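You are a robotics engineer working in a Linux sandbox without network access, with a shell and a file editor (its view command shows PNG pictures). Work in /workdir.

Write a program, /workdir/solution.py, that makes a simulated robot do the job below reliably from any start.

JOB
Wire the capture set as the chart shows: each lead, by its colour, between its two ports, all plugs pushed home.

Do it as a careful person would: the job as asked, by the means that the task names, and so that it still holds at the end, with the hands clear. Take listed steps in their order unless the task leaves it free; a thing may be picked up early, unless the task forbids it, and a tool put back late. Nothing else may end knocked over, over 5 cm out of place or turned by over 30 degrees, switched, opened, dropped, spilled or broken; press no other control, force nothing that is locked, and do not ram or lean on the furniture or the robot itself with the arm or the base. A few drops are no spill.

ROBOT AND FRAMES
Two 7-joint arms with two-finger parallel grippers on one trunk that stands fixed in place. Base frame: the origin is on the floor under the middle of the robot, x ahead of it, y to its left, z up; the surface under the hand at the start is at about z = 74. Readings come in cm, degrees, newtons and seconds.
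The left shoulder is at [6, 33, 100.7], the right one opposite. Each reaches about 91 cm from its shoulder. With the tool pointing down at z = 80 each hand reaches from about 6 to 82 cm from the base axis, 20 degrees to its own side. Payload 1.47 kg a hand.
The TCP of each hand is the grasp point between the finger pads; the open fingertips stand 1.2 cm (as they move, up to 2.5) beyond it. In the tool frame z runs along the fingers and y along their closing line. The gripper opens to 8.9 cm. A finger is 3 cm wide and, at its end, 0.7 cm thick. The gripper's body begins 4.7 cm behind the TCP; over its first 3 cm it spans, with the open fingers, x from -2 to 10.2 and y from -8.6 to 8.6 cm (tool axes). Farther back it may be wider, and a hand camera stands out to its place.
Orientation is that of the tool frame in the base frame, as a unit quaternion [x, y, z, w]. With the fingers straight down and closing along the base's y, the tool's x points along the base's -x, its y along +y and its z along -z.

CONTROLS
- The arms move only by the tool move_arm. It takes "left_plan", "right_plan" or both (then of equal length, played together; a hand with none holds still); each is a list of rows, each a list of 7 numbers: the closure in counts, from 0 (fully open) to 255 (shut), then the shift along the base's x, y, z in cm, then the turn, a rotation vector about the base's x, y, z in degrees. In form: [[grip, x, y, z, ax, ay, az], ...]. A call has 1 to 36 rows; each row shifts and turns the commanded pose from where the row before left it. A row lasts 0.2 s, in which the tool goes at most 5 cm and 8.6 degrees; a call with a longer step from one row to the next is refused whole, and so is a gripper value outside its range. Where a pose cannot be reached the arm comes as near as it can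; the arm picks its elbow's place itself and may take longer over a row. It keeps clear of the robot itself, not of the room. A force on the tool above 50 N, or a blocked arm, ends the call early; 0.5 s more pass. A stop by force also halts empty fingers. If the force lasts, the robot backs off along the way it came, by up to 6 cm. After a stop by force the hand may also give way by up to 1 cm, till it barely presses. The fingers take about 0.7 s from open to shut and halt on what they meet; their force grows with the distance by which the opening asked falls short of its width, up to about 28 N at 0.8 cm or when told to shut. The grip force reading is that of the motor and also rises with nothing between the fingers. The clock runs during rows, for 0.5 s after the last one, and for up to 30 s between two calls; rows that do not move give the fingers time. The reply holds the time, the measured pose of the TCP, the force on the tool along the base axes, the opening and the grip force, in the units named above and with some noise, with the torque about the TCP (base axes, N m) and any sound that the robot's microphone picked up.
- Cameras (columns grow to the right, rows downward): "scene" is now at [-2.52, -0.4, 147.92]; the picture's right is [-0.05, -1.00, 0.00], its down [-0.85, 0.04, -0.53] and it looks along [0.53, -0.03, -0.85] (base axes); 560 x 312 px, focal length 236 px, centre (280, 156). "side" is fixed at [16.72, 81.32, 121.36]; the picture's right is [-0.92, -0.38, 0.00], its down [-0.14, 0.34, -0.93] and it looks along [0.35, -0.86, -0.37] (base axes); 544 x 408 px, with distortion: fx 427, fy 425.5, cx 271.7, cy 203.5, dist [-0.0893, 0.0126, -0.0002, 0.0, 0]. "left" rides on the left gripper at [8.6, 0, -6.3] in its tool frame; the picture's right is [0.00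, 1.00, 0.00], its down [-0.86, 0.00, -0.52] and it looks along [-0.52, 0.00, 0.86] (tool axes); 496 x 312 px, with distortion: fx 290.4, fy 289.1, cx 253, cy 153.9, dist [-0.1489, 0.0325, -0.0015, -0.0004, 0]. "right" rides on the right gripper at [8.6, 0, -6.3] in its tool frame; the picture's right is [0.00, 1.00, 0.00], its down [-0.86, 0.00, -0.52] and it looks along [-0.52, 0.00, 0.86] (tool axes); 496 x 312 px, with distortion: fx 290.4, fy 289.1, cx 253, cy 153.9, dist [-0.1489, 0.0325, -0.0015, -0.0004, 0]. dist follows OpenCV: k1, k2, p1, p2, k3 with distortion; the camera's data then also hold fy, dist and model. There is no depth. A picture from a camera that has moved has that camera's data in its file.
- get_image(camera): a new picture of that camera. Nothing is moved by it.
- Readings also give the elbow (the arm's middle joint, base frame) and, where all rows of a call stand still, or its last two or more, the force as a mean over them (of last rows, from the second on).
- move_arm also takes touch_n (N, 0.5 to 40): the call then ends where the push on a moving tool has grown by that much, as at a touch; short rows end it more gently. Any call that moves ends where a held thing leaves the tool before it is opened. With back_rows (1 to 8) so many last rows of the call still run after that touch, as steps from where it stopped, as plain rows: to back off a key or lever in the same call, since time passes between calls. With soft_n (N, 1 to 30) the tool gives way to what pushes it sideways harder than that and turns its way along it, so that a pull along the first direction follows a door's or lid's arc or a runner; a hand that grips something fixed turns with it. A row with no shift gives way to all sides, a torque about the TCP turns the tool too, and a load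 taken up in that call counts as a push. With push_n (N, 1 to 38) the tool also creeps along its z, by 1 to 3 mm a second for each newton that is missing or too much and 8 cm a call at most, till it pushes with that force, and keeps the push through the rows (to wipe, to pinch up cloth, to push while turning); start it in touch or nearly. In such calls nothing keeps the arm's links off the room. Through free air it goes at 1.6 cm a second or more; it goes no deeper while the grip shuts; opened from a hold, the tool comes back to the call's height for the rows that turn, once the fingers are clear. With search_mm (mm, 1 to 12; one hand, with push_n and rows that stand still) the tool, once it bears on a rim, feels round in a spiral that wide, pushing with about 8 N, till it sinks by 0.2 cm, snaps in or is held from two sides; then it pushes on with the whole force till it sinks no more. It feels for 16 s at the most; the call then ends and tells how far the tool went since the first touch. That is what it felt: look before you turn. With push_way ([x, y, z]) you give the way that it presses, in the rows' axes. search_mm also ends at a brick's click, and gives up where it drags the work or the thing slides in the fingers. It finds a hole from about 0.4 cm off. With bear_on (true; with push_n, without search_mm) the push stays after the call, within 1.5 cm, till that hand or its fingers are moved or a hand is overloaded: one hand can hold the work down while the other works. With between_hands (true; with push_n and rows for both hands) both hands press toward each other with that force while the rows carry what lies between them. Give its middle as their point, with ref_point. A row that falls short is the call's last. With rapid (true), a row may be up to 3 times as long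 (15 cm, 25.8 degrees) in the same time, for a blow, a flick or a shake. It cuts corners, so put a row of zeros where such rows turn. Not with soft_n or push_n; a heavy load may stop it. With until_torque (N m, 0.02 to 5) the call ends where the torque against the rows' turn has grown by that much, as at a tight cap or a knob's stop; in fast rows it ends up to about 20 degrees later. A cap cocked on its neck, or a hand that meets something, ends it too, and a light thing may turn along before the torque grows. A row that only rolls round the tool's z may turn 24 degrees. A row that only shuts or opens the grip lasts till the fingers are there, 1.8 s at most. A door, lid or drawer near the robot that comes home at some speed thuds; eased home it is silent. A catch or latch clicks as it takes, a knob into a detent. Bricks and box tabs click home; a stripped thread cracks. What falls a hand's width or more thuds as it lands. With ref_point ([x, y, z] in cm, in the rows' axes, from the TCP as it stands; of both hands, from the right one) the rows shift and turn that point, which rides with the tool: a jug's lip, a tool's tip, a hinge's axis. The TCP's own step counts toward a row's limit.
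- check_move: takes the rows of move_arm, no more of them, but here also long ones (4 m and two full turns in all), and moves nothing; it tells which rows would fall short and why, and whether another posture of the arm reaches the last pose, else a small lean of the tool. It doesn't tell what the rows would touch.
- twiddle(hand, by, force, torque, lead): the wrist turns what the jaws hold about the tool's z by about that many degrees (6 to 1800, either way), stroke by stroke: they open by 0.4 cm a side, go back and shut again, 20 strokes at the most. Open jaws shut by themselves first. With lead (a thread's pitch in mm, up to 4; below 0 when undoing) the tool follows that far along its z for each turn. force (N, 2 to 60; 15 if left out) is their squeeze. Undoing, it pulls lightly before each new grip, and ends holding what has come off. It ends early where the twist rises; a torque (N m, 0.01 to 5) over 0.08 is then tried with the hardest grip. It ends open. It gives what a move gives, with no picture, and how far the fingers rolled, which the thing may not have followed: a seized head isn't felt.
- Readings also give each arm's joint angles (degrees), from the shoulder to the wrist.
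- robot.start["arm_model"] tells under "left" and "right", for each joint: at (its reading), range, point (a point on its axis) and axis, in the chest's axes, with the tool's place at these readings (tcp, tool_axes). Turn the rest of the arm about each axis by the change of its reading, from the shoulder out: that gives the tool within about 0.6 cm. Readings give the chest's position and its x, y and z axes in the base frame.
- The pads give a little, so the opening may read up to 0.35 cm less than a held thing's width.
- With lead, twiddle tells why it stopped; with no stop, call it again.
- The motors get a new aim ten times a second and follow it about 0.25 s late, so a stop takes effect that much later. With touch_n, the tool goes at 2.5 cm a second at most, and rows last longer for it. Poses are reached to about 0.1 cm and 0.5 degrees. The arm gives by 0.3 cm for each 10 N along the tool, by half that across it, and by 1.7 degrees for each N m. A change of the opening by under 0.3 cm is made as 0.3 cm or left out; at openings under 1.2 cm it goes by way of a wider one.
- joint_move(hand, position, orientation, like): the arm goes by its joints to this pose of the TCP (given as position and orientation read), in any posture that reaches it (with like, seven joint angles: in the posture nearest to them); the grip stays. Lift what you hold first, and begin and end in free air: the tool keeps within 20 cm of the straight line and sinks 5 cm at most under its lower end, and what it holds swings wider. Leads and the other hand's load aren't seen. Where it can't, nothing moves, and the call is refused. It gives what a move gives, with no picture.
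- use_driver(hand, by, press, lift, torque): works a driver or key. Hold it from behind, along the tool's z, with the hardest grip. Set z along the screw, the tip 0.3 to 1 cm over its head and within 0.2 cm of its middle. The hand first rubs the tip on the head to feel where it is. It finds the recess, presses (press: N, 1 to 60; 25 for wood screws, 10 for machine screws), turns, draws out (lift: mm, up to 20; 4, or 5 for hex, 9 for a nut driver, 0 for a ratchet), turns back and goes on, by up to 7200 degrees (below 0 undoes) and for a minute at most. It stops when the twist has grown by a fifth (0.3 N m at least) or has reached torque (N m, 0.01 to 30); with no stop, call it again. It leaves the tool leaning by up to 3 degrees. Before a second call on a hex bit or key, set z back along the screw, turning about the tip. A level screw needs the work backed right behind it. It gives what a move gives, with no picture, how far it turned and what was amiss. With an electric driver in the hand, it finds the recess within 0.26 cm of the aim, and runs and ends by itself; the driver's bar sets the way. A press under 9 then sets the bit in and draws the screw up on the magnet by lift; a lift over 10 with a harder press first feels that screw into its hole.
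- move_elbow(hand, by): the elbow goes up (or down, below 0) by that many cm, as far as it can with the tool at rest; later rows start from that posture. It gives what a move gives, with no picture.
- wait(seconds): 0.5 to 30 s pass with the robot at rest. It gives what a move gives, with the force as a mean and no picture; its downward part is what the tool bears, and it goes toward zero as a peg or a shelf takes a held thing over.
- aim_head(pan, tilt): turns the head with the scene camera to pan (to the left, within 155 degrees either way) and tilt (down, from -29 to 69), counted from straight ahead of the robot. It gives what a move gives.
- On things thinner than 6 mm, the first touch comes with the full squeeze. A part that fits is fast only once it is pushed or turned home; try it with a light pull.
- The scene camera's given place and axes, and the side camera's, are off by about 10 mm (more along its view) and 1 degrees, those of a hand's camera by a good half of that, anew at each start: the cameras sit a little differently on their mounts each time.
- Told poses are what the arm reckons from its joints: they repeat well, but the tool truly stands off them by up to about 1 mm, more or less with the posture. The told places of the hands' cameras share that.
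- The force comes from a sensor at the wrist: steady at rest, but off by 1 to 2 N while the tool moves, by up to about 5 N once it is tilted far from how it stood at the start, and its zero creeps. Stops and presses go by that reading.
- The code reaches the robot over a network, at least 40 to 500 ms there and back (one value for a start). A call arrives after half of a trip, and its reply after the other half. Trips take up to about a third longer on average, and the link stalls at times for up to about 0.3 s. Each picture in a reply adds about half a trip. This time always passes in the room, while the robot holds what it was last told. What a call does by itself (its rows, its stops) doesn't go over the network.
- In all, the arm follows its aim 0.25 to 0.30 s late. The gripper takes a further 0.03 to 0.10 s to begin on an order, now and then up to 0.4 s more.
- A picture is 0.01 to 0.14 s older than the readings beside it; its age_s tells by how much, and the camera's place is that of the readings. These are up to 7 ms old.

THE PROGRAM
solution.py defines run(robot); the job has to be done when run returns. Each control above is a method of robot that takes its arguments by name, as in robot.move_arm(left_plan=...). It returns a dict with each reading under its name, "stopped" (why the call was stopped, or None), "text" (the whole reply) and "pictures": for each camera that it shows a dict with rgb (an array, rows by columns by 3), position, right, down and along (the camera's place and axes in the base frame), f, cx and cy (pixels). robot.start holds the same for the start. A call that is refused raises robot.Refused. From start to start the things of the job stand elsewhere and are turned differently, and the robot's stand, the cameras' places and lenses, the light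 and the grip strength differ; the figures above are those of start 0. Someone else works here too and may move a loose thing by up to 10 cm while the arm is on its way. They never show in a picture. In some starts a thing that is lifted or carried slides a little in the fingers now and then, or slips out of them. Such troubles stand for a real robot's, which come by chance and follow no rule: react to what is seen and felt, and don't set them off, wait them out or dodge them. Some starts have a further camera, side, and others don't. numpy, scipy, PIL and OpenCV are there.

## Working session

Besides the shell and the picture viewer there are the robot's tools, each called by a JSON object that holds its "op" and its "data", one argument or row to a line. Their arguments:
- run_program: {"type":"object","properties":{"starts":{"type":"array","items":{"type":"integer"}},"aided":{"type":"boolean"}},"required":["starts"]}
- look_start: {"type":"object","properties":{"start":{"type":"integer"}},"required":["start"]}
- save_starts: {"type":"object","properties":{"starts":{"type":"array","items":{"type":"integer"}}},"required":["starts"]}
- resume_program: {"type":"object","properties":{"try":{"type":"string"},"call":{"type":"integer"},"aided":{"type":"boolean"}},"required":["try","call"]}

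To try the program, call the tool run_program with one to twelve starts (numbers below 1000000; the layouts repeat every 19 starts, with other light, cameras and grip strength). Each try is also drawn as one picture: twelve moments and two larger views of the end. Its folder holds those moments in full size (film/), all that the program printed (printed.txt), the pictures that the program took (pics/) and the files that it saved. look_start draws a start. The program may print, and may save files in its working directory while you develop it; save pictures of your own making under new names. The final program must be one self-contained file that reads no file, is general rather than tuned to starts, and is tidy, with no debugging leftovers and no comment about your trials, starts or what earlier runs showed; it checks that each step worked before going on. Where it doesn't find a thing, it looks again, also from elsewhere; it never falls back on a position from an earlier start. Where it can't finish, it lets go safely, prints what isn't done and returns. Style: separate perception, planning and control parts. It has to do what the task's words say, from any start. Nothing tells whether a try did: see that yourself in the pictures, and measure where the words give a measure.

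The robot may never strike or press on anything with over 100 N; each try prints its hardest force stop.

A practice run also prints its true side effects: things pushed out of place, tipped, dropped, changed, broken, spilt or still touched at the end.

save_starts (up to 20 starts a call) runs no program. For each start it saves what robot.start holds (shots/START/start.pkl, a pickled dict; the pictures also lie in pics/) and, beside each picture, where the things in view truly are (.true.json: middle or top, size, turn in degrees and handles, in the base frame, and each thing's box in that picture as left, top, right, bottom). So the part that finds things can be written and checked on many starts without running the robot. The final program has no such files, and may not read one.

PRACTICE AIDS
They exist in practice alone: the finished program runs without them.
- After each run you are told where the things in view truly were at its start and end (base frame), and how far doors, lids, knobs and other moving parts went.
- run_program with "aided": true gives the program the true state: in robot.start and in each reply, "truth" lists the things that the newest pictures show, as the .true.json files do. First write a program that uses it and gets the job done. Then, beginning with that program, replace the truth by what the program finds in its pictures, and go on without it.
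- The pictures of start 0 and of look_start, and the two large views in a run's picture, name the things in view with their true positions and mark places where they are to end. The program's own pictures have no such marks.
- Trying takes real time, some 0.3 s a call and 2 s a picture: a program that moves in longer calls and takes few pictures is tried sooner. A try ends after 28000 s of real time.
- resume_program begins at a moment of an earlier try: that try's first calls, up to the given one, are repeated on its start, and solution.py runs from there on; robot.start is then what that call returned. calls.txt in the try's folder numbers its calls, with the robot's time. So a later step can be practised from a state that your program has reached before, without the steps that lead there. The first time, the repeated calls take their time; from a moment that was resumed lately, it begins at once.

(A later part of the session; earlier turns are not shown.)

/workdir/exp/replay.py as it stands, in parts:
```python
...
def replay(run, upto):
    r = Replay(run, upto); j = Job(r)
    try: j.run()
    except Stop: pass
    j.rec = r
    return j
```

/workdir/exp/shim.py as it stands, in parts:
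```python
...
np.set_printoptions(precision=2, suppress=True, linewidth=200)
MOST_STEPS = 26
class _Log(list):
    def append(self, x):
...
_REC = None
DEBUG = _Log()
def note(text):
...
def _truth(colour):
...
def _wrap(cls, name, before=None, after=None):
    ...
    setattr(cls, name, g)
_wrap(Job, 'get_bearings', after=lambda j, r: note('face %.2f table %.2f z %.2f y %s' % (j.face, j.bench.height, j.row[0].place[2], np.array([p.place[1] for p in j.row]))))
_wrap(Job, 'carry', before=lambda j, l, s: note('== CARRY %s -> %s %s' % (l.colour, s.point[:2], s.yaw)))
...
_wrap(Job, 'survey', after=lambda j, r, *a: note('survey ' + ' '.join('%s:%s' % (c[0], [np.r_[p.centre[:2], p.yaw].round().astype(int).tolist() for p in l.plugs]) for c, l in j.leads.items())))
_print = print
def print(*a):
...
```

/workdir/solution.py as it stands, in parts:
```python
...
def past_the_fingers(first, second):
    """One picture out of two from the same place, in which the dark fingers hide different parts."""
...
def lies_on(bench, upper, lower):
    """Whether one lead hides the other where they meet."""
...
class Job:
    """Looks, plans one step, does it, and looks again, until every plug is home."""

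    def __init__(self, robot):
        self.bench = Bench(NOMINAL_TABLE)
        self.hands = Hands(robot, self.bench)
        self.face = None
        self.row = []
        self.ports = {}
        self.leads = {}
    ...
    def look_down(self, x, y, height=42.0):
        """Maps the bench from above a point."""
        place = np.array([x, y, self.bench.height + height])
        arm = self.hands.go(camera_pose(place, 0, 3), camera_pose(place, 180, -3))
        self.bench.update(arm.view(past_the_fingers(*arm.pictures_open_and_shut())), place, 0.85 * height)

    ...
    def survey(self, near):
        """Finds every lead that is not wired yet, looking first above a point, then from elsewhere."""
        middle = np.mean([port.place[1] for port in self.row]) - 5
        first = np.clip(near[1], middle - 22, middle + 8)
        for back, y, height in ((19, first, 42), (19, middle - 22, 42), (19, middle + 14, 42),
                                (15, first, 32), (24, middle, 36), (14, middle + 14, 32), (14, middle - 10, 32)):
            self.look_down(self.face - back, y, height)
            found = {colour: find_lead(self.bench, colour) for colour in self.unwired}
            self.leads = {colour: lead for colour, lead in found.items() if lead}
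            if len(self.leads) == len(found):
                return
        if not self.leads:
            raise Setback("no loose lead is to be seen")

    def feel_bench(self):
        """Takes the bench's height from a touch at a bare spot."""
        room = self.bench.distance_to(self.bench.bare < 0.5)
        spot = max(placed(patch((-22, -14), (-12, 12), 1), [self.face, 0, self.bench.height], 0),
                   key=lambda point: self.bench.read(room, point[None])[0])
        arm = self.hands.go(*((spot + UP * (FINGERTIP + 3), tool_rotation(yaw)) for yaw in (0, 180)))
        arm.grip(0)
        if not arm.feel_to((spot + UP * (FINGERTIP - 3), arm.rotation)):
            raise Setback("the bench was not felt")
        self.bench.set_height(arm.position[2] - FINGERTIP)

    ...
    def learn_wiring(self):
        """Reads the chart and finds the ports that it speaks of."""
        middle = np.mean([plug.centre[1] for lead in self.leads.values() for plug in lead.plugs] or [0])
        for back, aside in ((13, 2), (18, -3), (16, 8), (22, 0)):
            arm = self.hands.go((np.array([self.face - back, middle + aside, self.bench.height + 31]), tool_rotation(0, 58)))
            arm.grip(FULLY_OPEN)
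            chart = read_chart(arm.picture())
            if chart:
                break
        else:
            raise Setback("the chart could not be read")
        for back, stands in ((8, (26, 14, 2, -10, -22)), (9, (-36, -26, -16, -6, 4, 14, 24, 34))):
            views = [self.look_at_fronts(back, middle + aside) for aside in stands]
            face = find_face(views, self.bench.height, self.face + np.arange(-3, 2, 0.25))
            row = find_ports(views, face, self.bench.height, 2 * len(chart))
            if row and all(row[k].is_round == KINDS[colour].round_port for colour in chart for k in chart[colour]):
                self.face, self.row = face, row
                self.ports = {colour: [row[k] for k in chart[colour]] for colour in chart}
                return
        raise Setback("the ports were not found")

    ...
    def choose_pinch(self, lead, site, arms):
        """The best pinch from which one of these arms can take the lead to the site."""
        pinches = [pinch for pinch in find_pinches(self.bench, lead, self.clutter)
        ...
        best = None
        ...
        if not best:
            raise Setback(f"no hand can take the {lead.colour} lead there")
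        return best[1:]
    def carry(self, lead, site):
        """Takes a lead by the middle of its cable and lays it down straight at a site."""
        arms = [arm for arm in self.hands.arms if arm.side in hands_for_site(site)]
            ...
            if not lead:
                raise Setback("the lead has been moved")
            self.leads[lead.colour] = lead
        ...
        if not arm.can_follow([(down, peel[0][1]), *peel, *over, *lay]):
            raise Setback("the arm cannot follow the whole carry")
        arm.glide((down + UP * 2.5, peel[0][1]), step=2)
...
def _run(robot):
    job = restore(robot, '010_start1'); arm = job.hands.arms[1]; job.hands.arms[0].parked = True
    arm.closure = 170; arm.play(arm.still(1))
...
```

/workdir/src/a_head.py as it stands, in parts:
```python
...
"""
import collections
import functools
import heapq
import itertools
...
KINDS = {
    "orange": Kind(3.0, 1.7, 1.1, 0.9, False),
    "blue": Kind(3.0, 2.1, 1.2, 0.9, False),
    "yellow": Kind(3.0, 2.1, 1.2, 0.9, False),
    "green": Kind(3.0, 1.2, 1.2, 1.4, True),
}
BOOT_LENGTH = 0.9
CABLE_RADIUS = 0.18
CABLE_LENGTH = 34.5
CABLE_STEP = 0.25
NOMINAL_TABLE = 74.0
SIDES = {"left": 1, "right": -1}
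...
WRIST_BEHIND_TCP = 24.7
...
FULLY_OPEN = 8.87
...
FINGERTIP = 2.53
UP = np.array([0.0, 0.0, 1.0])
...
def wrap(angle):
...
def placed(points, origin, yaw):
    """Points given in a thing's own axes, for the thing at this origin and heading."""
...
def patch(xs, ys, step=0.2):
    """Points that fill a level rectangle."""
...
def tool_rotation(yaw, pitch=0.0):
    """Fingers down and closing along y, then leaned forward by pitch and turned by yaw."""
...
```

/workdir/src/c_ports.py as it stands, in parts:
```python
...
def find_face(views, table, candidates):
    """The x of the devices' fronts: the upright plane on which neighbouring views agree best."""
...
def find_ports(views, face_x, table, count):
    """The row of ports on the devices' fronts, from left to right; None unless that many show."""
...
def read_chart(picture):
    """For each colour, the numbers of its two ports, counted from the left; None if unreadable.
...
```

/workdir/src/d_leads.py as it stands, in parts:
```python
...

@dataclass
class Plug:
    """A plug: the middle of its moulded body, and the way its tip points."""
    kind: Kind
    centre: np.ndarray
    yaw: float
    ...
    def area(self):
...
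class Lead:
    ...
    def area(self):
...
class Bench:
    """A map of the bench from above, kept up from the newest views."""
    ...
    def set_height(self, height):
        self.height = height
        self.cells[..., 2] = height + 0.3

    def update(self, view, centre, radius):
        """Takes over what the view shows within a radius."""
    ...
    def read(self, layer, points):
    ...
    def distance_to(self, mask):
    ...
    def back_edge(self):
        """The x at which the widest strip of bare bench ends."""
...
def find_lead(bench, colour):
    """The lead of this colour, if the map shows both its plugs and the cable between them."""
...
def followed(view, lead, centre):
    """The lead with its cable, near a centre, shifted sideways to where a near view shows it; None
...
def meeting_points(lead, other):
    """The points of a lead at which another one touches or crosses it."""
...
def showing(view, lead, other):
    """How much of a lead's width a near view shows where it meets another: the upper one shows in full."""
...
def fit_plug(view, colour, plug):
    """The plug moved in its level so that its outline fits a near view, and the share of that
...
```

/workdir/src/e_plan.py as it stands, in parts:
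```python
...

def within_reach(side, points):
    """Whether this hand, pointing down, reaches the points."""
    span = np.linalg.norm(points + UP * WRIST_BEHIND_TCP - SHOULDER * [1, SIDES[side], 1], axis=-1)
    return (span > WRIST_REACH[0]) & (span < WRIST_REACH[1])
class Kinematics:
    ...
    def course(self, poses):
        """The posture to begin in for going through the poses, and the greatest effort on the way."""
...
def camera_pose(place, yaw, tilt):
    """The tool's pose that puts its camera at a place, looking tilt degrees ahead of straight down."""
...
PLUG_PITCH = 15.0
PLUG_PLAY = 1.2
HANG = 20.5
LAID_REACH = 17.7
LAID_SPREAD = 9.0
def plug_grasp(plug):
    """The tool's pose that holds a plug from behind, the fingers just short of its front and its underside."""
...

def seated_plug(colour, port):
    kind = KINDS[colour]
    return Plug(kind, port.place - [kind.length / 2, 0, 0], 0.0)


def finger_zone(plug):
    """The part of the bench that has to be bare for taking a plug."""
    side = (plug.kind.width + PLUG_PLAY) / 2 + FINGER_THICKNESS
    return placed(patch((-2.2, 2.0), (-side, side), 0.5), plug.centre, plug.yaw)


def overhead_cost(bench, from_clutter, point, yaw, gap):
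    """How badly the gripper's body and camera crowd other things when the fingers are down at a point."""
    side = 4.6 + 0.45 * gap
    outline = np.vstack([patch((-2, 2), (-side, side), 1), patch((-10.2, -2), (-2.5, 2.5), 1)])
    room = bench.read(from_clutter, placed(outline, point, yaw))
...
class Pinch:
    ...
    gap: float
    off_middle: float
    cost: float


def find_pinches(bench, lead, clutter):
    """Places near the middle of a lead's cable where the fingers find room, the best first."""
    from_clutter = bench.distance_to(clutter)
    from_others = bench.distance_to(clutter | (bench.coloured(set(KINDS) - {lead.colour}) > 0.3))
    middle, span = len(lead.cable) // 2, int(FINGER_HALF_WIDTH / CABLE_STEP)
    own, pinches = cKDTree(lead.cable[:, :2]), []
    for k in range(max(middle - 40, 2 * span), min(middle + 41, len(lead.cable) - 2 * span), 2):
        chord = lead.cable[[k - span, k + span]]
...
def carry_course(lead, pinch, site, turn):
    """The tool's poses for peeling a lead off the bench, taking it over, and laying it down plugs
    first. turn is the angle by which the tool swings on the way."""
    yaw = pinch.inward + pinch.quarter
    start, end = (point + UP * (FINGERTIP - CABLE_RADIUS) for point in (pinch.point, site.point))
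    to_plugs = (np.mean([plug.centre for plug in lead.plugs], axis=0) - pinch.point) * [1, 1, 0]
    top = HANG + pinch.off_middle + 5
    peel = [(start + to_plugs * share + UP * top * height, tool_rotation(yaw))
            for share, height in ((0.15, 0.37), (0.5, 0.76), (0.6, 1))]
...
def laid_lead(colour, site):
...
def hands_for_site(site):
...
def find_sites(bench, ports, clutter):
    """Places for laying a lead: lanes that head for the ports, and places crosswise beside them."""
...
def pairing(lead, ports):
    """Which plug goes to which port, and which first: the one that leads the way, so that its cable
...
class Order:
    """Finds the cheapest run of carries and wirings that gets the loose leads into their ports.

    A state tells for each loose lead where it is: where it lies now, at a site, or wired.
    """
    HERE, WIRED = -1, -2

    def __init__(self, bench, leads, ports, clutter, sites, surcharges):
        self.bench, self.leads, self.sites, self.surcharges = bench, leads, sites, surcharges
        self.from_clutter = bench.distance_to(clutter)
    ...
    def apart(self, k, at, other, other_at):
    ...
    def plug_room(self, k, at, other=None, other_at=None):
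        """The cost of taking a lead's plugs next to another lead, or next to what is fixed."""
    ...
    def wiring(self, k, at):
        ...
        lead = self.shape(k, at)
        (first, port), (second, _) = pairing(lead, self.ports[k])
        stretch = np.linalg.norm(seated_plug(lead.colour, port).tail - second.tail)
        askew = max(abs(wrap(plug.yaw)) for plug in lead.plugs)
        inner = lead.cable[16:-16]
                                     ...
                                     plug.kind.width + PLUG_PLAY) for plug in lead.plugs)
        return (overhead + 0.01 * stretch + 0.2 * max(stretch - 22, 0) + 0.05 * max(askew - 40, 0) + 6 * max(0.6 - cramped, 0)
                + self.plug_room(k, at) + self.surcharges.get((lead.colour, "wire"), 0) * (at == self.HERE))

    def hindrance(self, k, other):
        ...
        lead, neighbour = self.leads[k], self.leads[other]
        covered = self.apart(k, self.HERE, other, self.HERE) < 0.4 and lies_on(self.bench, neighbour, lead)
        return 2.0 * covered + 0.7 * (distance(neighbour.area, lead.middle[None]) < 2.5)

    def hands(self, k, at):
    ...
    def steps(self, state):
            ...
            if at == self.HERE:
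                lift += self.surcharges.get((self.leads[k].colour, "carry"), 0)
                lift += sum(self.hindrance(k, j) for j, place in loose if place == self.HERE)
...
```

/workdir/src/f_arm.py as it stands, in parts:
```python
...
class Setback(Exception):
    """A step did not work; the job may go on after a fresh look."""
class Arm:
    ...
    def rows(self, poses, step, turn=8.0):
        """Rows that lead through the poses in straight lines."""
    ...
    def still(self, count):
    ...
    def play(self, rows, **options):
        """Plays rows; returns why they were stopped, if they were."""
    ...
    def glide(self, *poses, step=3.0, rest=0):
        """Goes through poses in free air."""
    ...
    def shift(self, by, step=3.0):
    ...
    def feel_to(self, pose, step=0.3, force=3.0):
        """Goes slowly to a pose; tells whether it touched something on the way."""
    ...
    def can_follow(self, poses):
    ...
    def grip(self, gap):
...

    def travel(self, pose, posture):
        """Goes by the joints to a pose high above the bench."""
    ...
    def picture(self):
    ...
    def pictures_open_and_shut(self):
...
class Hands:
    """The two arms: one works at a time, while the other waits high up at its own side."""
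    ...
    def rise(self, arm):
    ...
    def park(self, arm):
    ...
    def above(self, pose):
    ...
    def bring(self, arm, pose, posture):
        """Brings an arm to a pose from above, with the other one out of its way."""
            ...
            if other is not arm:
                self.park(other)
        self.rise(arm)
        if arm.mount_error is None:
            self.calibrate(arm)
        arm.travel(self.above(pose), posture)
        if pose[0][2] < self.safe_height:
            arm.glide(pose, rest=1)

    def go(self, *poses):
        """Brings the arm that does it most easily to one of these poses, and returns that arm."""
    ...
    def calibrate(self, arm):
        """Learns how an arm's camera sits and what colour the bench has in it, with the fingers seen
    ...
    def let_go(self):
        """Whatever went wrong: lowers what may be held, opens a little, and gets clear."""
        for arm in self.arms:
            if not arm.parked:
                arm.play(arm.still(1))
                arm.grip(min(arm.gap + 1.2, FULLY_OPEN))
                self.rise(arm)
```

View /workdir/v/a.png

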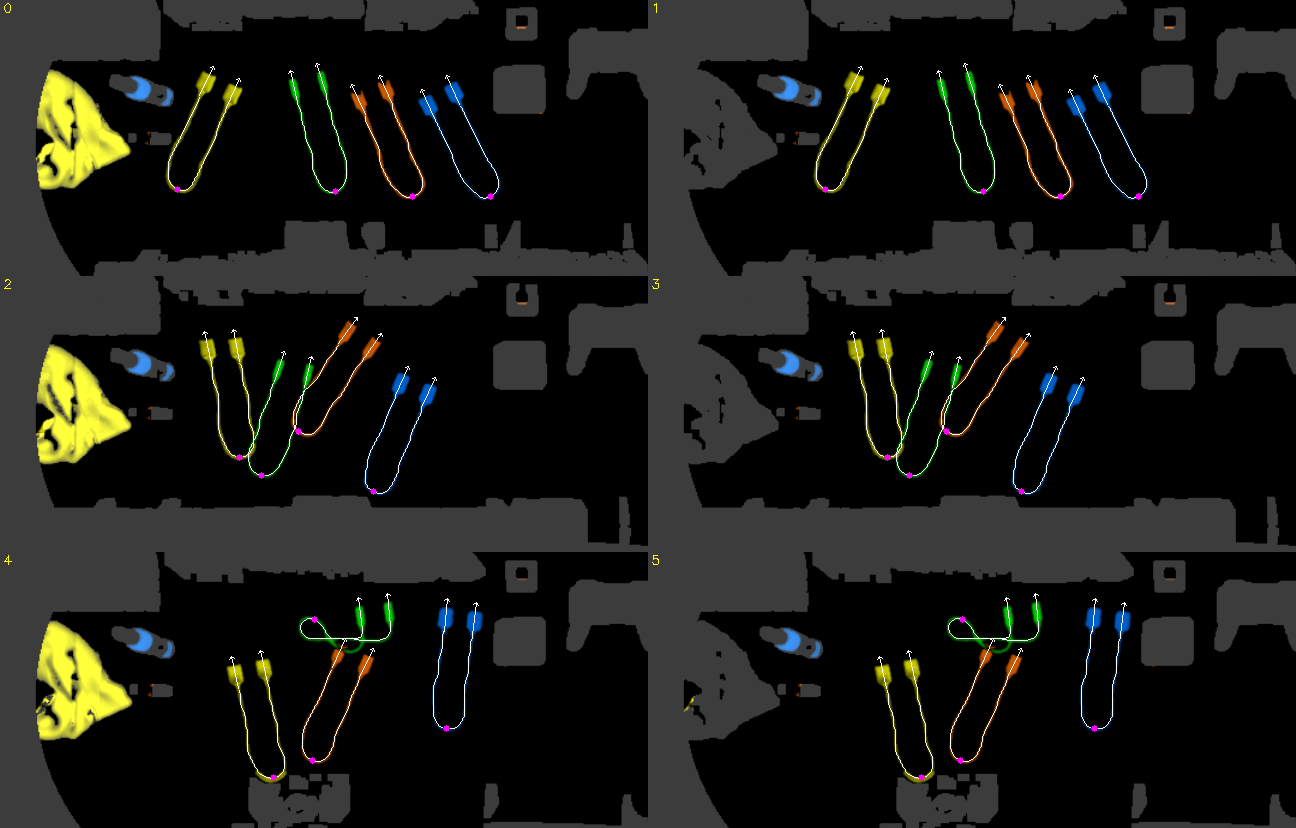

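```bash
cd /workdir && python3 - <<'E'
def sub(f,a,b,n=1):
    s=open(f).read(); assert s.count(a)>=1,(f,a); open(f,'w').write(s.replace(a,b) if n==0 else s.replace(a,b,n))
sub('src/a_head.py','import collections\n','import collections\nimport contextlib\n')
sub('src/c_ports.py','''@dataclass
class Port:
    place: np.ndarray
    is_round: bool
''','''@dataclass(eq=False)
class Port:
    """A port; a plug in it is home while it is seen to stand out by less than leeway."""
    place: np.ndarray
    is_round: bool
    filled: bool = False
    leeway: float = 0.16
''')
d='src/d_leads.py'
open(d,'a').write('''
def seated_plug(colour, port):
    kind = KINDS[colour]
    return Plug(kind, port.place - [kind.length / 2, 0, 0], 0.0)


def standing_out(view, colour, port):
    """How far a near view shows a plug of this colour to stand out of a port; None if none is in it."""
    seated = seated_plug(colour, port)
    fitted, amiss = fit_plug(view, colour, seated)
    out, aside, _ = seated.centre - fitted.centre
    DEBUG.append(('seat', out, aside, fitted.yaw, amiss))
    return out if amiss < 0.35 and abs(aside) < 0.4 and abs(fitted.yaw) < 15 and -0.5 < out < seated.kind.tip else None

''')
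e='src/e_plan.py'
sub(e,'''def seated_plug(colour, port):
    kind = KINDS[colour]
    return Plug(kind, port.place - [kind.length / 2, 0, 0], 0.0)
''','''def home_grasp(colour, port):
    """The tool's pose that holds a plug home in its port."""
    position, rotation = plug_grasp(seated_plug(colour, port))
    return position + UP * PLUG_SAG, rotation


def hands_for_plug(colour, plug, port):
    poses = plug_grasp(plug), home_grasp(colour, port)
    return {side for side in SIDES if all(within_reach(side, at, turn.apply([0, 0, 1])) for at, turn in poses)}
''')
sub(e,'PLUG_PLAY = 1.2\n','PLUG_PLAY = 1.2\nPLUG_SAG = 0.12\n')
sub(e,'''def within_reach(side, points):
    """Whether this hand, pointing down, reaches the points."""
    span = np.linalg.norm(points + UP * WRIST_BEHIND_TCP -''','''def within_reach(side, points, way=-UP):
    """Whether this hand, pointing that way, reaches the points."""
    span = np.linalg.norm(points - way * WRIST_BEHIND_TCP -''')
sub(e,'''    top = HANG + pinch.off_middle + 5
''','''    top = HANG + pinch.off_middle + 5 + max(CABLE_LENGTH - 1 - len(lead.cable) * CABLE_STEP, 0)
''')
sub(e,'''    A state tells for each loose lead where it is: where it lies now, at a site, or wired.
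''','''    A state tells for each loose lead where it is: where it lies now, at a site, or wired. covers
    holds the colours of an upper and a lower lead; surcharges are keyed by a colour and a deed.
''')
sub(e,'''sites, surcharges):
        self.bench, self.leads, self.sites, self.surcharges = bench, leads, sites, surcharges''','''sites, covers, surcharges):
        self.bench, self.leads, self.sites, self.covers, self.surcharges = bench, leads, sites, covers, surcharges''')
sub(e,'''        (first, port), (second, _) = pairing(lead, self.ports[k])
        stretch = np.linalg.norm(seated_plug(lead.colour, port).tail - second.tail)
''','''        pairs = (first, port), (second, _) = pairing(lead, self.ports[k])
        unreached = not all(hands_for_plug(lead.colour, *pair) for pair in pairs)
        stretch = np.linalg.norm(seated_plug(lead.colour, port).tail - second.tail)
''')
sub(e,'''        return (overhead + 0.01 * stretch + 0.2 * max(stretch - 22, 0) + 0.05 * max(askew - 40, 0) + 6 * max(0.6 - cramped, 0)
                + self.plug_room(k, at) + self.surcharges.get((lead.colour, "wire"), 0) * (at == self.HERE))''',
'''        return (20 * unreached + overhead + 0.01 * stretch + 0.2 * max(stretch - 22, 0) + 0.03 * max(askew - 40, 0)
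                + 6 * max(0.6 - cramped, 0) + self.plug_room(k, at) + self.surcharges[lead.colour, "wire"] * (at == self.HERE))''')
sub(e,'''        covered = self.apart(k, self.HERE, other, self.HERE) < 0.4 and lies_on(self.bench, neighbour, lead)
        return 2.0 * covered + 0.7''','''        return 4.0 * ((neighbour.colour, lead.colour) in self.covers) + 0.7''')
sub(e,'''self.surcharges.get((self.leads[k].colour, "carry"), 0)''','''self.surcharges[self.leads[k].colour, "carry"]''')
f='src/f_arm.py'
sub(f,'''    def travel(self, pose, posture):''','''    @contextlib.contextmanager
    def holding(self):
        """While this lasts, a setback puts what is still held back where it was taken."""
        origin, rotation = self.position, self.rotation
        try:
            yield
        except Setback:
            self.play(self.still(4))
            if self.gap > 0.1:
                height = max(self.position[2], origin[2] + 6)
                self.play(self.rows([(np.r_[self.position[:2], height], self.rotation), (np.r_[origin[:2], height], rotation)], 2))
                self.feel_to((origin, rotation), step=0.5)
            raise

    def push_in(self, search_mm):
        """Pushes the held plug into the port before it; tells whether it was heard to snap home."""
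        self.play(self.still(3), push_n=25, push_way=[1, 0, 0], search_mm=search_mm)
        DEBUG.append(('push', self.position, self.reading.get('heard'), self.reading.get(f'the {self.side} tool went since the first touch'), (self.reading['stopped'] or '')[28:70]))
        return "snap" in str(self.reading.get("heard"))

    def is_near(self, pose, posture):
        angles = self.reading[f"{self.side}_joint angles"]
        return not self.parked and np.linalg.norm(self.position - pose[0]) < 6.5 and np.abs(angles - posture).max() < 45

    def travel(self, pose, posture):''')
sub(f,'''                self.park(other)
        self.rise(arm)
        if arm.mount_error is None:
            self.calibrate(arm)
        arm.travel(self.above(pose), posture)
        if pose[0][2] < self.safe_height:
            arm.glide(pose, rest=1)
''','''                self.park(other)
        if arm.mount_error is None:
            self.calibrate(arm)
        if not arm.is_near(pose, posture):
            self.rise(arm)
            arm.travel(self.above(pose), posture)
        if np.linalg.norm(arm.position - pose[0]) > 0.3 or (pose[1] * arm.rotation.inv()).magnitude() > 0.03:
            arm.glide(pose, rest=1)
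''')
sub(f,'''        """Whatever went wrong: lowers what may be held, opens a little, and gets clear."""
        for arm in self.arms:
            if not arm.parked:
                arm.play(arm.still(1))
                arm.grip(min(arm.gap + 1.2, FULLY_OPEN))
                self.rise(arm)
''','''        """Whatever went wrong: opens the fingers if they hold something, and gets clear."""
        for arm in self.arms:
            if not arm.parked:
                arm.play(arm.still(1))
                if arm.closure == 255:
                    arm.grip(arm.gap + 1.0)
                arm.play(arm.rows([self.above((arm.position, arm.rotation))], 2))
''')
E
cat > src/g_job.py <<'E'
# ======================================================================================
# Control: looking
# ======================================================================================

HOVER = 8.0


class Scene:
    """What is known of the bench, and the looks that find it out."""

    def __init__(self, robot):
        self.bench = Bench(NOMINAL_TABLE)
        self.hands = Hands(robot, self.bench)
        self.face = None
        self.row = []
        self.ports = {}
        self.leads = {}
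        self.upper = {}

    @property
    def unwired(self):
        return [colour for colour, ports in self.ports.items() if not all(port.filled for port in ports)]

    @property
    def clutter(self):
        return self.bench.clutter(self.leads.values()) & (self.bench.cells[..., 0] > self.face - 30)

    def look_down(self, x, y, height=42.0):
        """Maps the bench from above a point."""
        place = np.array([x, y, self.bench.height + height])
        arm = self.hands.go(camera_pose(place, 0, 3), camera_pose(place, 180, -3))
        self.bench.update(arm.view(past_the_fingers(*arm.pictures_open_and_shut())), place, 0.85 * height)

    def feel_bench(self):
        """Takes the bench's height from a touch at a bare spot."""
        room = self.bench.distance_to(self.bench.bare < 0.5)
        spots = placed(patch((-22, -14), (-12, 12), 1), [self.face, 0, self.bench.height], 0)
        spot = spots[self.bench.read(room, spots).argmax()]
        arm = self.hands.go(*((spot + UP * (FINGERTIP + 3), tool_rotation(yaw)) for yaw in (0, 180)))
        arm.grip(0)
        if not arm.feel_to((spot + UP * (FINGERTIP - 3), arm.rotation)):
            raise Setback("the bench was not felt")
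        self.bench.set_height(arm.position[2] - FINGERTIP)

    def look_ahead(self, back, y, height, pitch):
        arm = self.hands.go((np.array([self.face - back, y, self.bench.height + height]), tool_rotation(0, pitch)))
        arm.grip(FULLY_OPEN)
        return arm

    def learn_wiring(self, middle):
        """Reads the chart and finds the ports that it speaks of, looking about a y."""
        for back, aside in ((13, 2), (18, -3), (16, 8), (22, 0)):
            chart = read_chart(self.look_ahead(back, middle + aside, 31, 58).picture())
            if chart:
                break
        else:
            raise Setback("the chart could not be read")
        for back, stands in ((8, (26, 14, 2, -10, -22)), (9, (-36, -26, -16, -6, 4, 14, 24, 34))):
            views = [self.look_ahead(back, middle + aside, 15, 32).view() for aside in stands]
            face = find_face(views, self.bench.height, self.face + np.arange(-3, 2, 0.25))
            row = find_ports(views, face, self.bench.height, 2 * len(chart))
            if row and all(row[k].is_round == KINDS[colour].round_port for colour in chart for k in chart[colour]):
                self.face, self.row = face, row
                self.ports = {colour: [row[k] for k in chart[colour]] for colour in chart}
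                return
        raise Setback("the ports were not found")

    def get_bearings(self):
        """Finds the bench, the chart and the ports."""
        for arm in self.hands.arms:
            self.hands.park(arm)
        self.look_down(40, 0, 46)
        self.face = self.bench.back_edge()
        leads = filter(None, (find_lead(self.bench, colour) for colour in KINDS))
        middle = np.mean([plug.centre[1] for lead in leads for plug in lead.plugs] or [0])
        self.feel_bench()
        self.learn_wiring(middle)
        self.look_down(self.face - 19, self.row[-1].place[1] - 12)
        self.look_down(self.face - 19, self.row[0].place[1] - 8)

    def survey(self, y):
        """Finds every lead that is not wired yet, looking first above a y, then from elsewhere."""
        middle = np.mean([port.place[1] for port in self.row]) - 5
        first = np.clip(y, middle - 22, middle + 8)
        for back, y, height in ((19, first, 42), (19, middle - 22, 42), (19, middle + 14, 42), (15, first, 32),
                                (24, middle, 36), (14, middle + 14, 32), (14, middle - 10, 32)):
            self.look_down(self.face - back, y, height)
            found = {colour: find_lead(self.bench, colour) for colour in self.unwired}
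            self.leads = {colour: lead for colour, lead in found.items() if lead}
            if len(self.leads) == len(found):
                break
        if not self.leads:
            raise Setback("no loose lead is to be seen")
        for colour, lead in self.leads.items():
            for port in self.ports[colour]:
                if min(np.linalg.norm((plug.centre - port.place)[:2]) for plug in lead.plugs) > 4:
                    port.filled = False

    def covers(self):
        """The colours of the upper and the lower lead wherever two loose ones cross."""
        for pair in itertools.combinations(sorted(self.leads), 2):
            first, second = (self.leads[colour] for colour in pair)
            points = meeting_points(first, second)
            if not len(points):
                self.upper.pop(pair, None)
            elif pair not in self.upper:
                place = (points.min(0) + points.max(0)) / 2 + UP * 25
                arm = self.hands.go(camera_pose(place, 0, 0), camera_pose(place, 180, 0))
                arm.grip(FULLY_OPEN)
                view = arm.view()
                more = showing(view, first, second) - showing(view, second, first)
                DEBUG.append(('cross', pair, showing(view, first, second), showing(view, second, first)))
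                self.upper[pair] = None if abs(more) < 0.2 else pair if more > 0 else pair[::-1]
        return set(self.upper.values())

    def forget(self, lead):
        """Drops what is known of how a lead lies."""
        self.bench.forget(lead)
        self.upper = {pair: order for pair, order in self.upper.items() if lead.colour not in pair}


# ======================================================================================
# Control: carrying a lead
# ======================================================================================


def choose_pinch(scene, lead, site, arms):
    """The best way for one of these arms to take a lead to a site: the arm, its pinch, the angle by
    which it swings, and the posture to begin in."""
    clutter, options, best = scene.clutter, [], None
    from_clutter = scene.bench.distance_to(clutter)
    for pinch in find_pinches(scene.bench, lead, clutter):
        alike = any(pinch.quarter == other.quarter and np.linalg.norm(pinch.point - other.point) < 1.2 for other in options)
        if not alike and pinch.cost < 9 and any(within_reach(arm.side, pinch.point + UP * FINGERTIP) for arm in arms):
            options.append(pinch)
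    for pinch in options[:14]:
        cost = pinch.cost + overhead_cost(scene.bench, from_clutter, site.point, site.yaw + pinch.quarter, pinch.gap)
        if best and cost > best[0]:
            continue
        short = wrap(site.yaw - pinch.inward)
        for arm, turn in itertools.product(arms, (short, short - 360 * np.sign(short))):
            peel, over, lay = carry_course(lead, pinch, site, turn)
            down = pinch.pose(0)
            posture, effort = arm.kinematics.course([scene.hands.above(down), down, peel[-1], *over, lay[3], lay[-1]])
            total = cost + effort / 40 + abs(turn) / 300 + 0.2 * arm.parked
            if effort < 100 and (not best or total < best[0]):
                best = total, arm, pinch, turn, posture
    if not best:
        raise Setback(f"no hand can take the {lead.colour} lead there")
    return best[1:]


def take_cable(arm, pinch):
    """Feels down to the bench on both sides of a cable and shuts the fingers on it."""
    arm.grip(pinch.gap)
    arm.glide(pinch.pose(2.5), step=2)
    arm.feel_to(pinch.pose(-0.5))
    DEBUG.append(('down', arm.position - pinch.pose(0)[0]))
    arm.shift(UP * 0.08)
    arm.grip(0)
    DEBUG.append(('gap', arm.gap))
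    if not 0.1 < arm.gap < 0.5:
        raise Setback("the fingers did not get the cable alone")


def carry(scene, lead, site):
    """Takes a lead by the middle of its cable and lays it down straight at a site."""
    arms = [arm for arm in scene.hands.arms if arm.side in hands_for_site(site)]
    arm, pinch, turn, posture = choose_pinch(scene, lead, site, arms)
    for _ in range(3):
        scene.hands.bring(arm, pinch.pose(HOVER), posture)
        view, seen_from = arm.view(), pinch
        scene.bench.update(view, pinch.point, 5.5)
        lead = followed(view, lead, pinch.point)
        if not lead:
            raise Setback("the lead has been moved")
        scene.leads[lead.colour] = lead
        arm, pinch, turn, posture = choose_pinch(scene, lead, site, [arm])
        if np.linalg.norm(pinch.point - seen_from.point) < 2.5 and abs(wrap(pinch.yaw - seen_from.yaw)) < 50:
            break
    else:
        raise Setback("there is no steady place to take the cable")
    peel, over, lay = carry_course(lead, pinch, site, turn)
    DEBUG.append(('pinch', arm.side, pinch.point, pinch.yaw, pinch.gap, pinch.off_middle, pinch.cost, turn))
    if not arm.can_follow([pinch.pose(0), *peel, *over, *lay]):
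        raise Setback("the arm cannot follow the whole carry")
    take_cable(arm, pinch)
    scene.forget(lead)
    with arm.holding():
        arm.glide(*peel, step=2)
        arm.glide(*over, step=2, rest=4)
    arm.glide(*lay, step=1.5)
    arm.grip(2.2)
    arm.shift(UP * 3, step=1.5)


# ======================================================================================
# Control: plugging in
# ======================================================================================


def raised(pose, height, back=0.0):
    return pose[0] + [-back, 0, height], pose[1]


def take_plug(arm, plug, pose):
    """Comes down on a plug and shuts the fingers on it."""
    arm.glide(raised(pose, 2), step=2)
    if arm.feel_to(pose, step=0.5, force=4) and arm.position[2] > pose[0][2] + 0.2:
        raise Setback("the fingers met something beside the plug")
    arm.grip(0)
    DEBUG.append(('gap', arm.gap))
    if abs(arm.gap - plug.kind.width) > 0.22:
        raise Setback("the fingers did not get the plug squarely")


def release_plug(arm, plug, home):
    """Lets go of a plug in its port and goes to where the camera sees it well."""
    arm.grip(plug.kind.width + 0.8)
    arm.glide(raised((arm.position, home[1]), 3, back=0.5), step=1.5)
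    arm.glide(raised(home, HOVER, back=1), rest=1)


def see_home(arm, colour, port, snapped=False, doubted=False):
    """Looks at a port from above and pushes its plug on until it is home; tells whether it had to."""
    plug, home = seated_plug(colour, port), home_grasp(colour, port)
    for pushes in range(4):
        out = standing_out(arm.view(), colour, port)
        port.filled = out is not None
        if not port.filled:
            raise Setback(f"the {colour} plug is not in its port")
        if snapped and out < 0.3:
            port.leeway = max(port.leeway, out + 0.1)
        if out < port.leeway and (pushes or not doubted):
            return pushes > 0
        if pushes < 3:
            take_plug(arm, plug, raised(home, 0, back=out))
            snapped = arm.push_in(search_mm=2)
            release_plug(arm, plug, home)
    raise Setback(f"the {colour} plug does not go home")


def plug_in(scene, lead, plug, port):
    """Takes a loose plug to its port and pushes it home."""
    pose, home = plug_grasp(plug), home_grasp(lead.colour, port)
    between = [(pose[0] + (home[0] - pose[0]) * share + UP * 6, tool_rotation(wrap(plug.yaw) * (1 - share), PLUG_PITCH))
               for share in (0.33, 0.67)]
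    ways = scene.hands.ways([[pose, *between, home]])
    if not ways:
        raise Setback(f"no hand reaches both the {lead.colour} plug and its port")
    arm, _, posture = ways[0]
    scene.hands.bring(arm, raised(pose, HOVER), posture)
    arm.grip(plug.kind.width + PLUG_PLAY)
    fitted, amiss = fit_plug(arm.view(), lead.colour, plug)
    DEBUG.append(('fit', arm.side, fitted.centre, fitted.yaw, amiss, fitted.centre - plug.centre))
    if amiss > 0.3:
        raise Setback(f"the {lead.colour} plug is not where it was seen")
    take_plug(arm, fitted, plug_grasp(fitted))
    scene.forget(lead)
    before = plug.kind.tip + 0.4
    with arm.holding():
        arm.glide((arm.position + UP * 7, arm.rotation), raised(home, 5, back=before + 2.5), step=2)
        arm.glide(raised(home, 0, back=before + 1), step=1.5)
        arm.feel_to(raised(home, 0, back=before), step=0.5, force=6)
        DEBUG.append(('home', home[0]))
        snapped = arm.push_in(search_mm=5)
        if not snapped and arm.position[0] < home[0][0] - plug.kind.tip + 0.25:
            arm.shift([-3, 0, 0], step=1)
            raise Setback(f"the {lead.colour} plug did not find its port")
    port.filled = True
    release_plug(arm, plug, home)
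    see_home(arm, lead.colour, port, snapped, doubted=not snapped)


def inspect(scene):
    """Looks at every port; tells whether all plugs were found home without another push."""
    pushed = False
    for port in scene.row:
        colour = next(colour for colour, ports in scene.ports.items() if port in ports)
        home = home_grasp(colour, port)
        arm = scene.hands.go(raised(home, HOVER, back=1))
        arm.grip(KINDS[colour].width + 0.8)
        pushed |= see_home(arm, colour, port)
    return not pushed


# ======================================================================================
# Control: the job
# ======================================================================================

MOST_STEPS = 60
MOST_SETBACKS_IN_A_ROW = 10


class Job:
    """Looks, plans one step, does it, and looks again, until every plug is home."""

    def __init__(self, robot):
        self.scene = Scene(robot)
        self.carries = collections.Counter()
        self.failures = collections.Counter()
        self.deed, self.changed_y = None, 0.0
        self.done = False

    def surcharges(self):
        """What makes deeds dearer: that they have failed, or that a lead has been carried often."""
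        dearer = collections.Counter({deed: 0.8 * count for deed, count in self.failures.items()})
        dearer.update({(colour, "carry"): 0.8 * (count - 1) for colour, count in self.carries.items()})
        return dearer

    def wire(self, lead, plug, port):
        self.deed, self.changed_y = (lead.colour, "wire"), lead.middle[1]
        plug_in(self.scene, lead, plug, port)

    def work_on_leads(self):
        """Finishes a lead that is half wired, or else does the first step of the cheapest order."""
        scene = self.scene
        scene.survey(self.changed_y)
        for colour, lead in scene.leads.items():
            empty, other = sorted(scene.ports[colour], key=lambda port: port.filled)
            if other.filled:
                self.wire(lead, max(lead.plugs, key=lambda plug: np.linalg.norm(plug.centre - other.place)), empty)
                return
        clutter = scene.clutter
        lead, site = Order(scene.bench, list(scene.leads.values()), scene.ports, clutter,
                           find_sites(scene.bench, scene.row, clutter), scene.covers(), self.surcharges()).best()[0]
        if site:
            self.deed, self.changed_y = (lead.colour, "carry"), lead.middle[1]
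            carry(scene, lead, site)
            self.changed_y = laid_lead(lead.colour, site).area[:, 1].mean()
            self.carries[lead.colour] += 1
            del self.failures[lead.colour, "wire"]
        else:
            self.wire(lead, *pairing(lead, scene.ports[lead.colour])[0])

    def step(self):
        self.deed = None
        if not self.scene.ports:
            self.scene.get_bearings()
            self.changed_y = np.mean([port.place[1] for port in self.scene.row])
        elif self.scene.unwired:
            self.work_on_leads()
        else:
            self.done = inspect(self.scene)
        del self.failures[self.deed]

    def work(self):
        setbacks = 0
        for _ in range(MOST_STEPS):
            try:
                self.step()
                setbacks = 0
            except Setback as setback:
                print(f"Setback: {setback}.")
                setbacks += 1
                self.failures[self.deed] += 1
                self.scene.hands.let_go()
            if self.done or setbacks >= MOST_SETBACKS_IN_A_ROW:
                return

    def report(self):
        if self.done:
            return "Done: all plugs were seen home in their ports."
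        unwired = self.scene.unwired if self.scene.ports else list(KINDS)
        return f"Not done: leads not wired: {', '.join(unwired)}." if unwired else "Not done: not every plug was seen to be home."


def run(robot):
    job = Job(robot)
    job.work()
    for arm in job.scene.hands.arms:
        with contextlib.suppress(Setback):
            job.scene.hands.park(arm)
    print(job.report())
E
python3 - <<'E'
def sub(f,a,b,n=1):
    s=open(f).read(); assert s.count(a)>=1,(f,a); open(f,'w').write(s.replace(a,b) if n==0 else s.replace(a,b,n))
e='/workdir/src/e_plan.py'
sub(e,'''    off_middle: float
    cost: float
''','''    off_middle: float
    cost: float

    @property
    def yaw(self):
        return self.inward + self.quarter

    def pose(self, height):
        """The tool's pose with the fingertips this far above the bench."""
        return self.point + UP * (height + FINGERTIP - CABLE_LEVEL), tool_rotation(self.yaw)
''')
sub(e,'''    yaw = pinch.inward + pinch.quarter
    start, end = (point + UP * (FINGERTIP - CABLE_RADIUS) for point in (pinch.point, site.point))
''','''    yaw, start, end = pinch.yaw, pinch.pose(0)[0], site.point + UP * (FINGERTIP - CABLE_RADIUS)
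''')
sub('/workdir/src/a_head.py','CABLE_RADIUS = 0.18\n','CABLE_RADIUS = 0.18\nCABLE_LEVEL = 0.3\n')
sub('/workdir/src/d_leads.py','height + 0.3','height + CABLE_LEVEL')
s=open('/workdir/exp/shim.py').read()
i=s.index("_wrap(Job, 'get_bearings'"); j=s.index("_print = print")
s=s[:i]+'''def _wrapf(name, before=None, after=None):
    f = globals()[name]
    def g(*a, **k):
        if before: before(*a)
        r = f(*a, **k)
        if after: after(r, *a)
        return r
    globals()[name] = g
_wrap(Scene, 'get_bearings', after=lambda j, r: note('face %.2f table %.2f z %.2f y %s' % (j.face, j.bench.height, j.row[0].place[2], np.array([p.place[1] for p in j.row]))))
_wrapf('carry', before=lambda j, l, s: note('== CARRY %s -> %s %s' % (l.colour, s.point[:2], s.yaw)))
_wrapf('plug_in', before=lambda j, l, p, port: note('== PLUG %s %s %s -> %.1f' % (l.colour, p.centre[:2], p.yaw, port.place[1])))
_wrapf('inspect', before=lambda j: note('== INSPECT'))
_wrapf('standing_out', after=lambda r, v, c, p: note('truth %s' % _truth(c)) if _REC.truth else None)
_wrap(Scene, 'survey', after=lambda j, r, *a: note('survey ' + ' '.join('%s:%s' % (c[0], [np.r_[p.centre[:2], p.yaw].round().astype(int).tolist() for p in l.plugs]) for c, l in j.leads.items())))
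'''+s[j:]
s=s.replace('MOST_STEPS = 26','MOST_STEPS = 28\nMOST_SETBACKS_IN_A_ROW = 5')
open('/workdir/exp/shim.py','w').write(s)
E
./build.sh; python3 -m pyflakes solution.py 2>&1 | head
sed -i 's/j = Job(r)/j = Job(r)/; s/try: j.run()/try: j.work()/' exp/replay.py
cat > /tmp/e2.py <<'E'
exec(open('/workdir/exp/env.py').read()); exec(open('/workdir/exp/replay.py').read())
for run,n,s in (('010_start1',60,1),('010_start8',65,8)):
    j=replay(run,n); print(j.deed,j.rec.k,DEBUG[-2:])
E
python3 /tmp/e2.py
```

```text
1642 solution.py
python3.13: No module named pyflakes
diverged at 59 move_arm check_move
('green', 'carry') 58 [(7.61, 794, ((2, 21), (0, 13), (1, 6), (0, -2), (3, 15), (3, -2), (1, -2), (2, 4), (2, -2))), ('pinch', 'right', array([28.37412863,  6.21796874, 74.2       ]), np.float64(104.84416795233963), 2.2, 0.0, np.float64(-0.14513671123103206), np.float64(75.15583204766037))]
Setback: the right hand did not get where it was sent: out of reach.
diverged at 58 get_image move_arm
None 57 [(7.61, 794, ((2, 21), (0, 13), (1, 6), (0, -2), (3, 15), (3, -2), (1, -2), (2, 4), (2, -2))), ('pinch', 'right', array([28.37412863,  6.21796874, 74.2       ]), np.float64(104.84416795233963), 2.2, 0.0, np.float64(-0.14513671123103206), np.float64(75.15583204766037))]
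```

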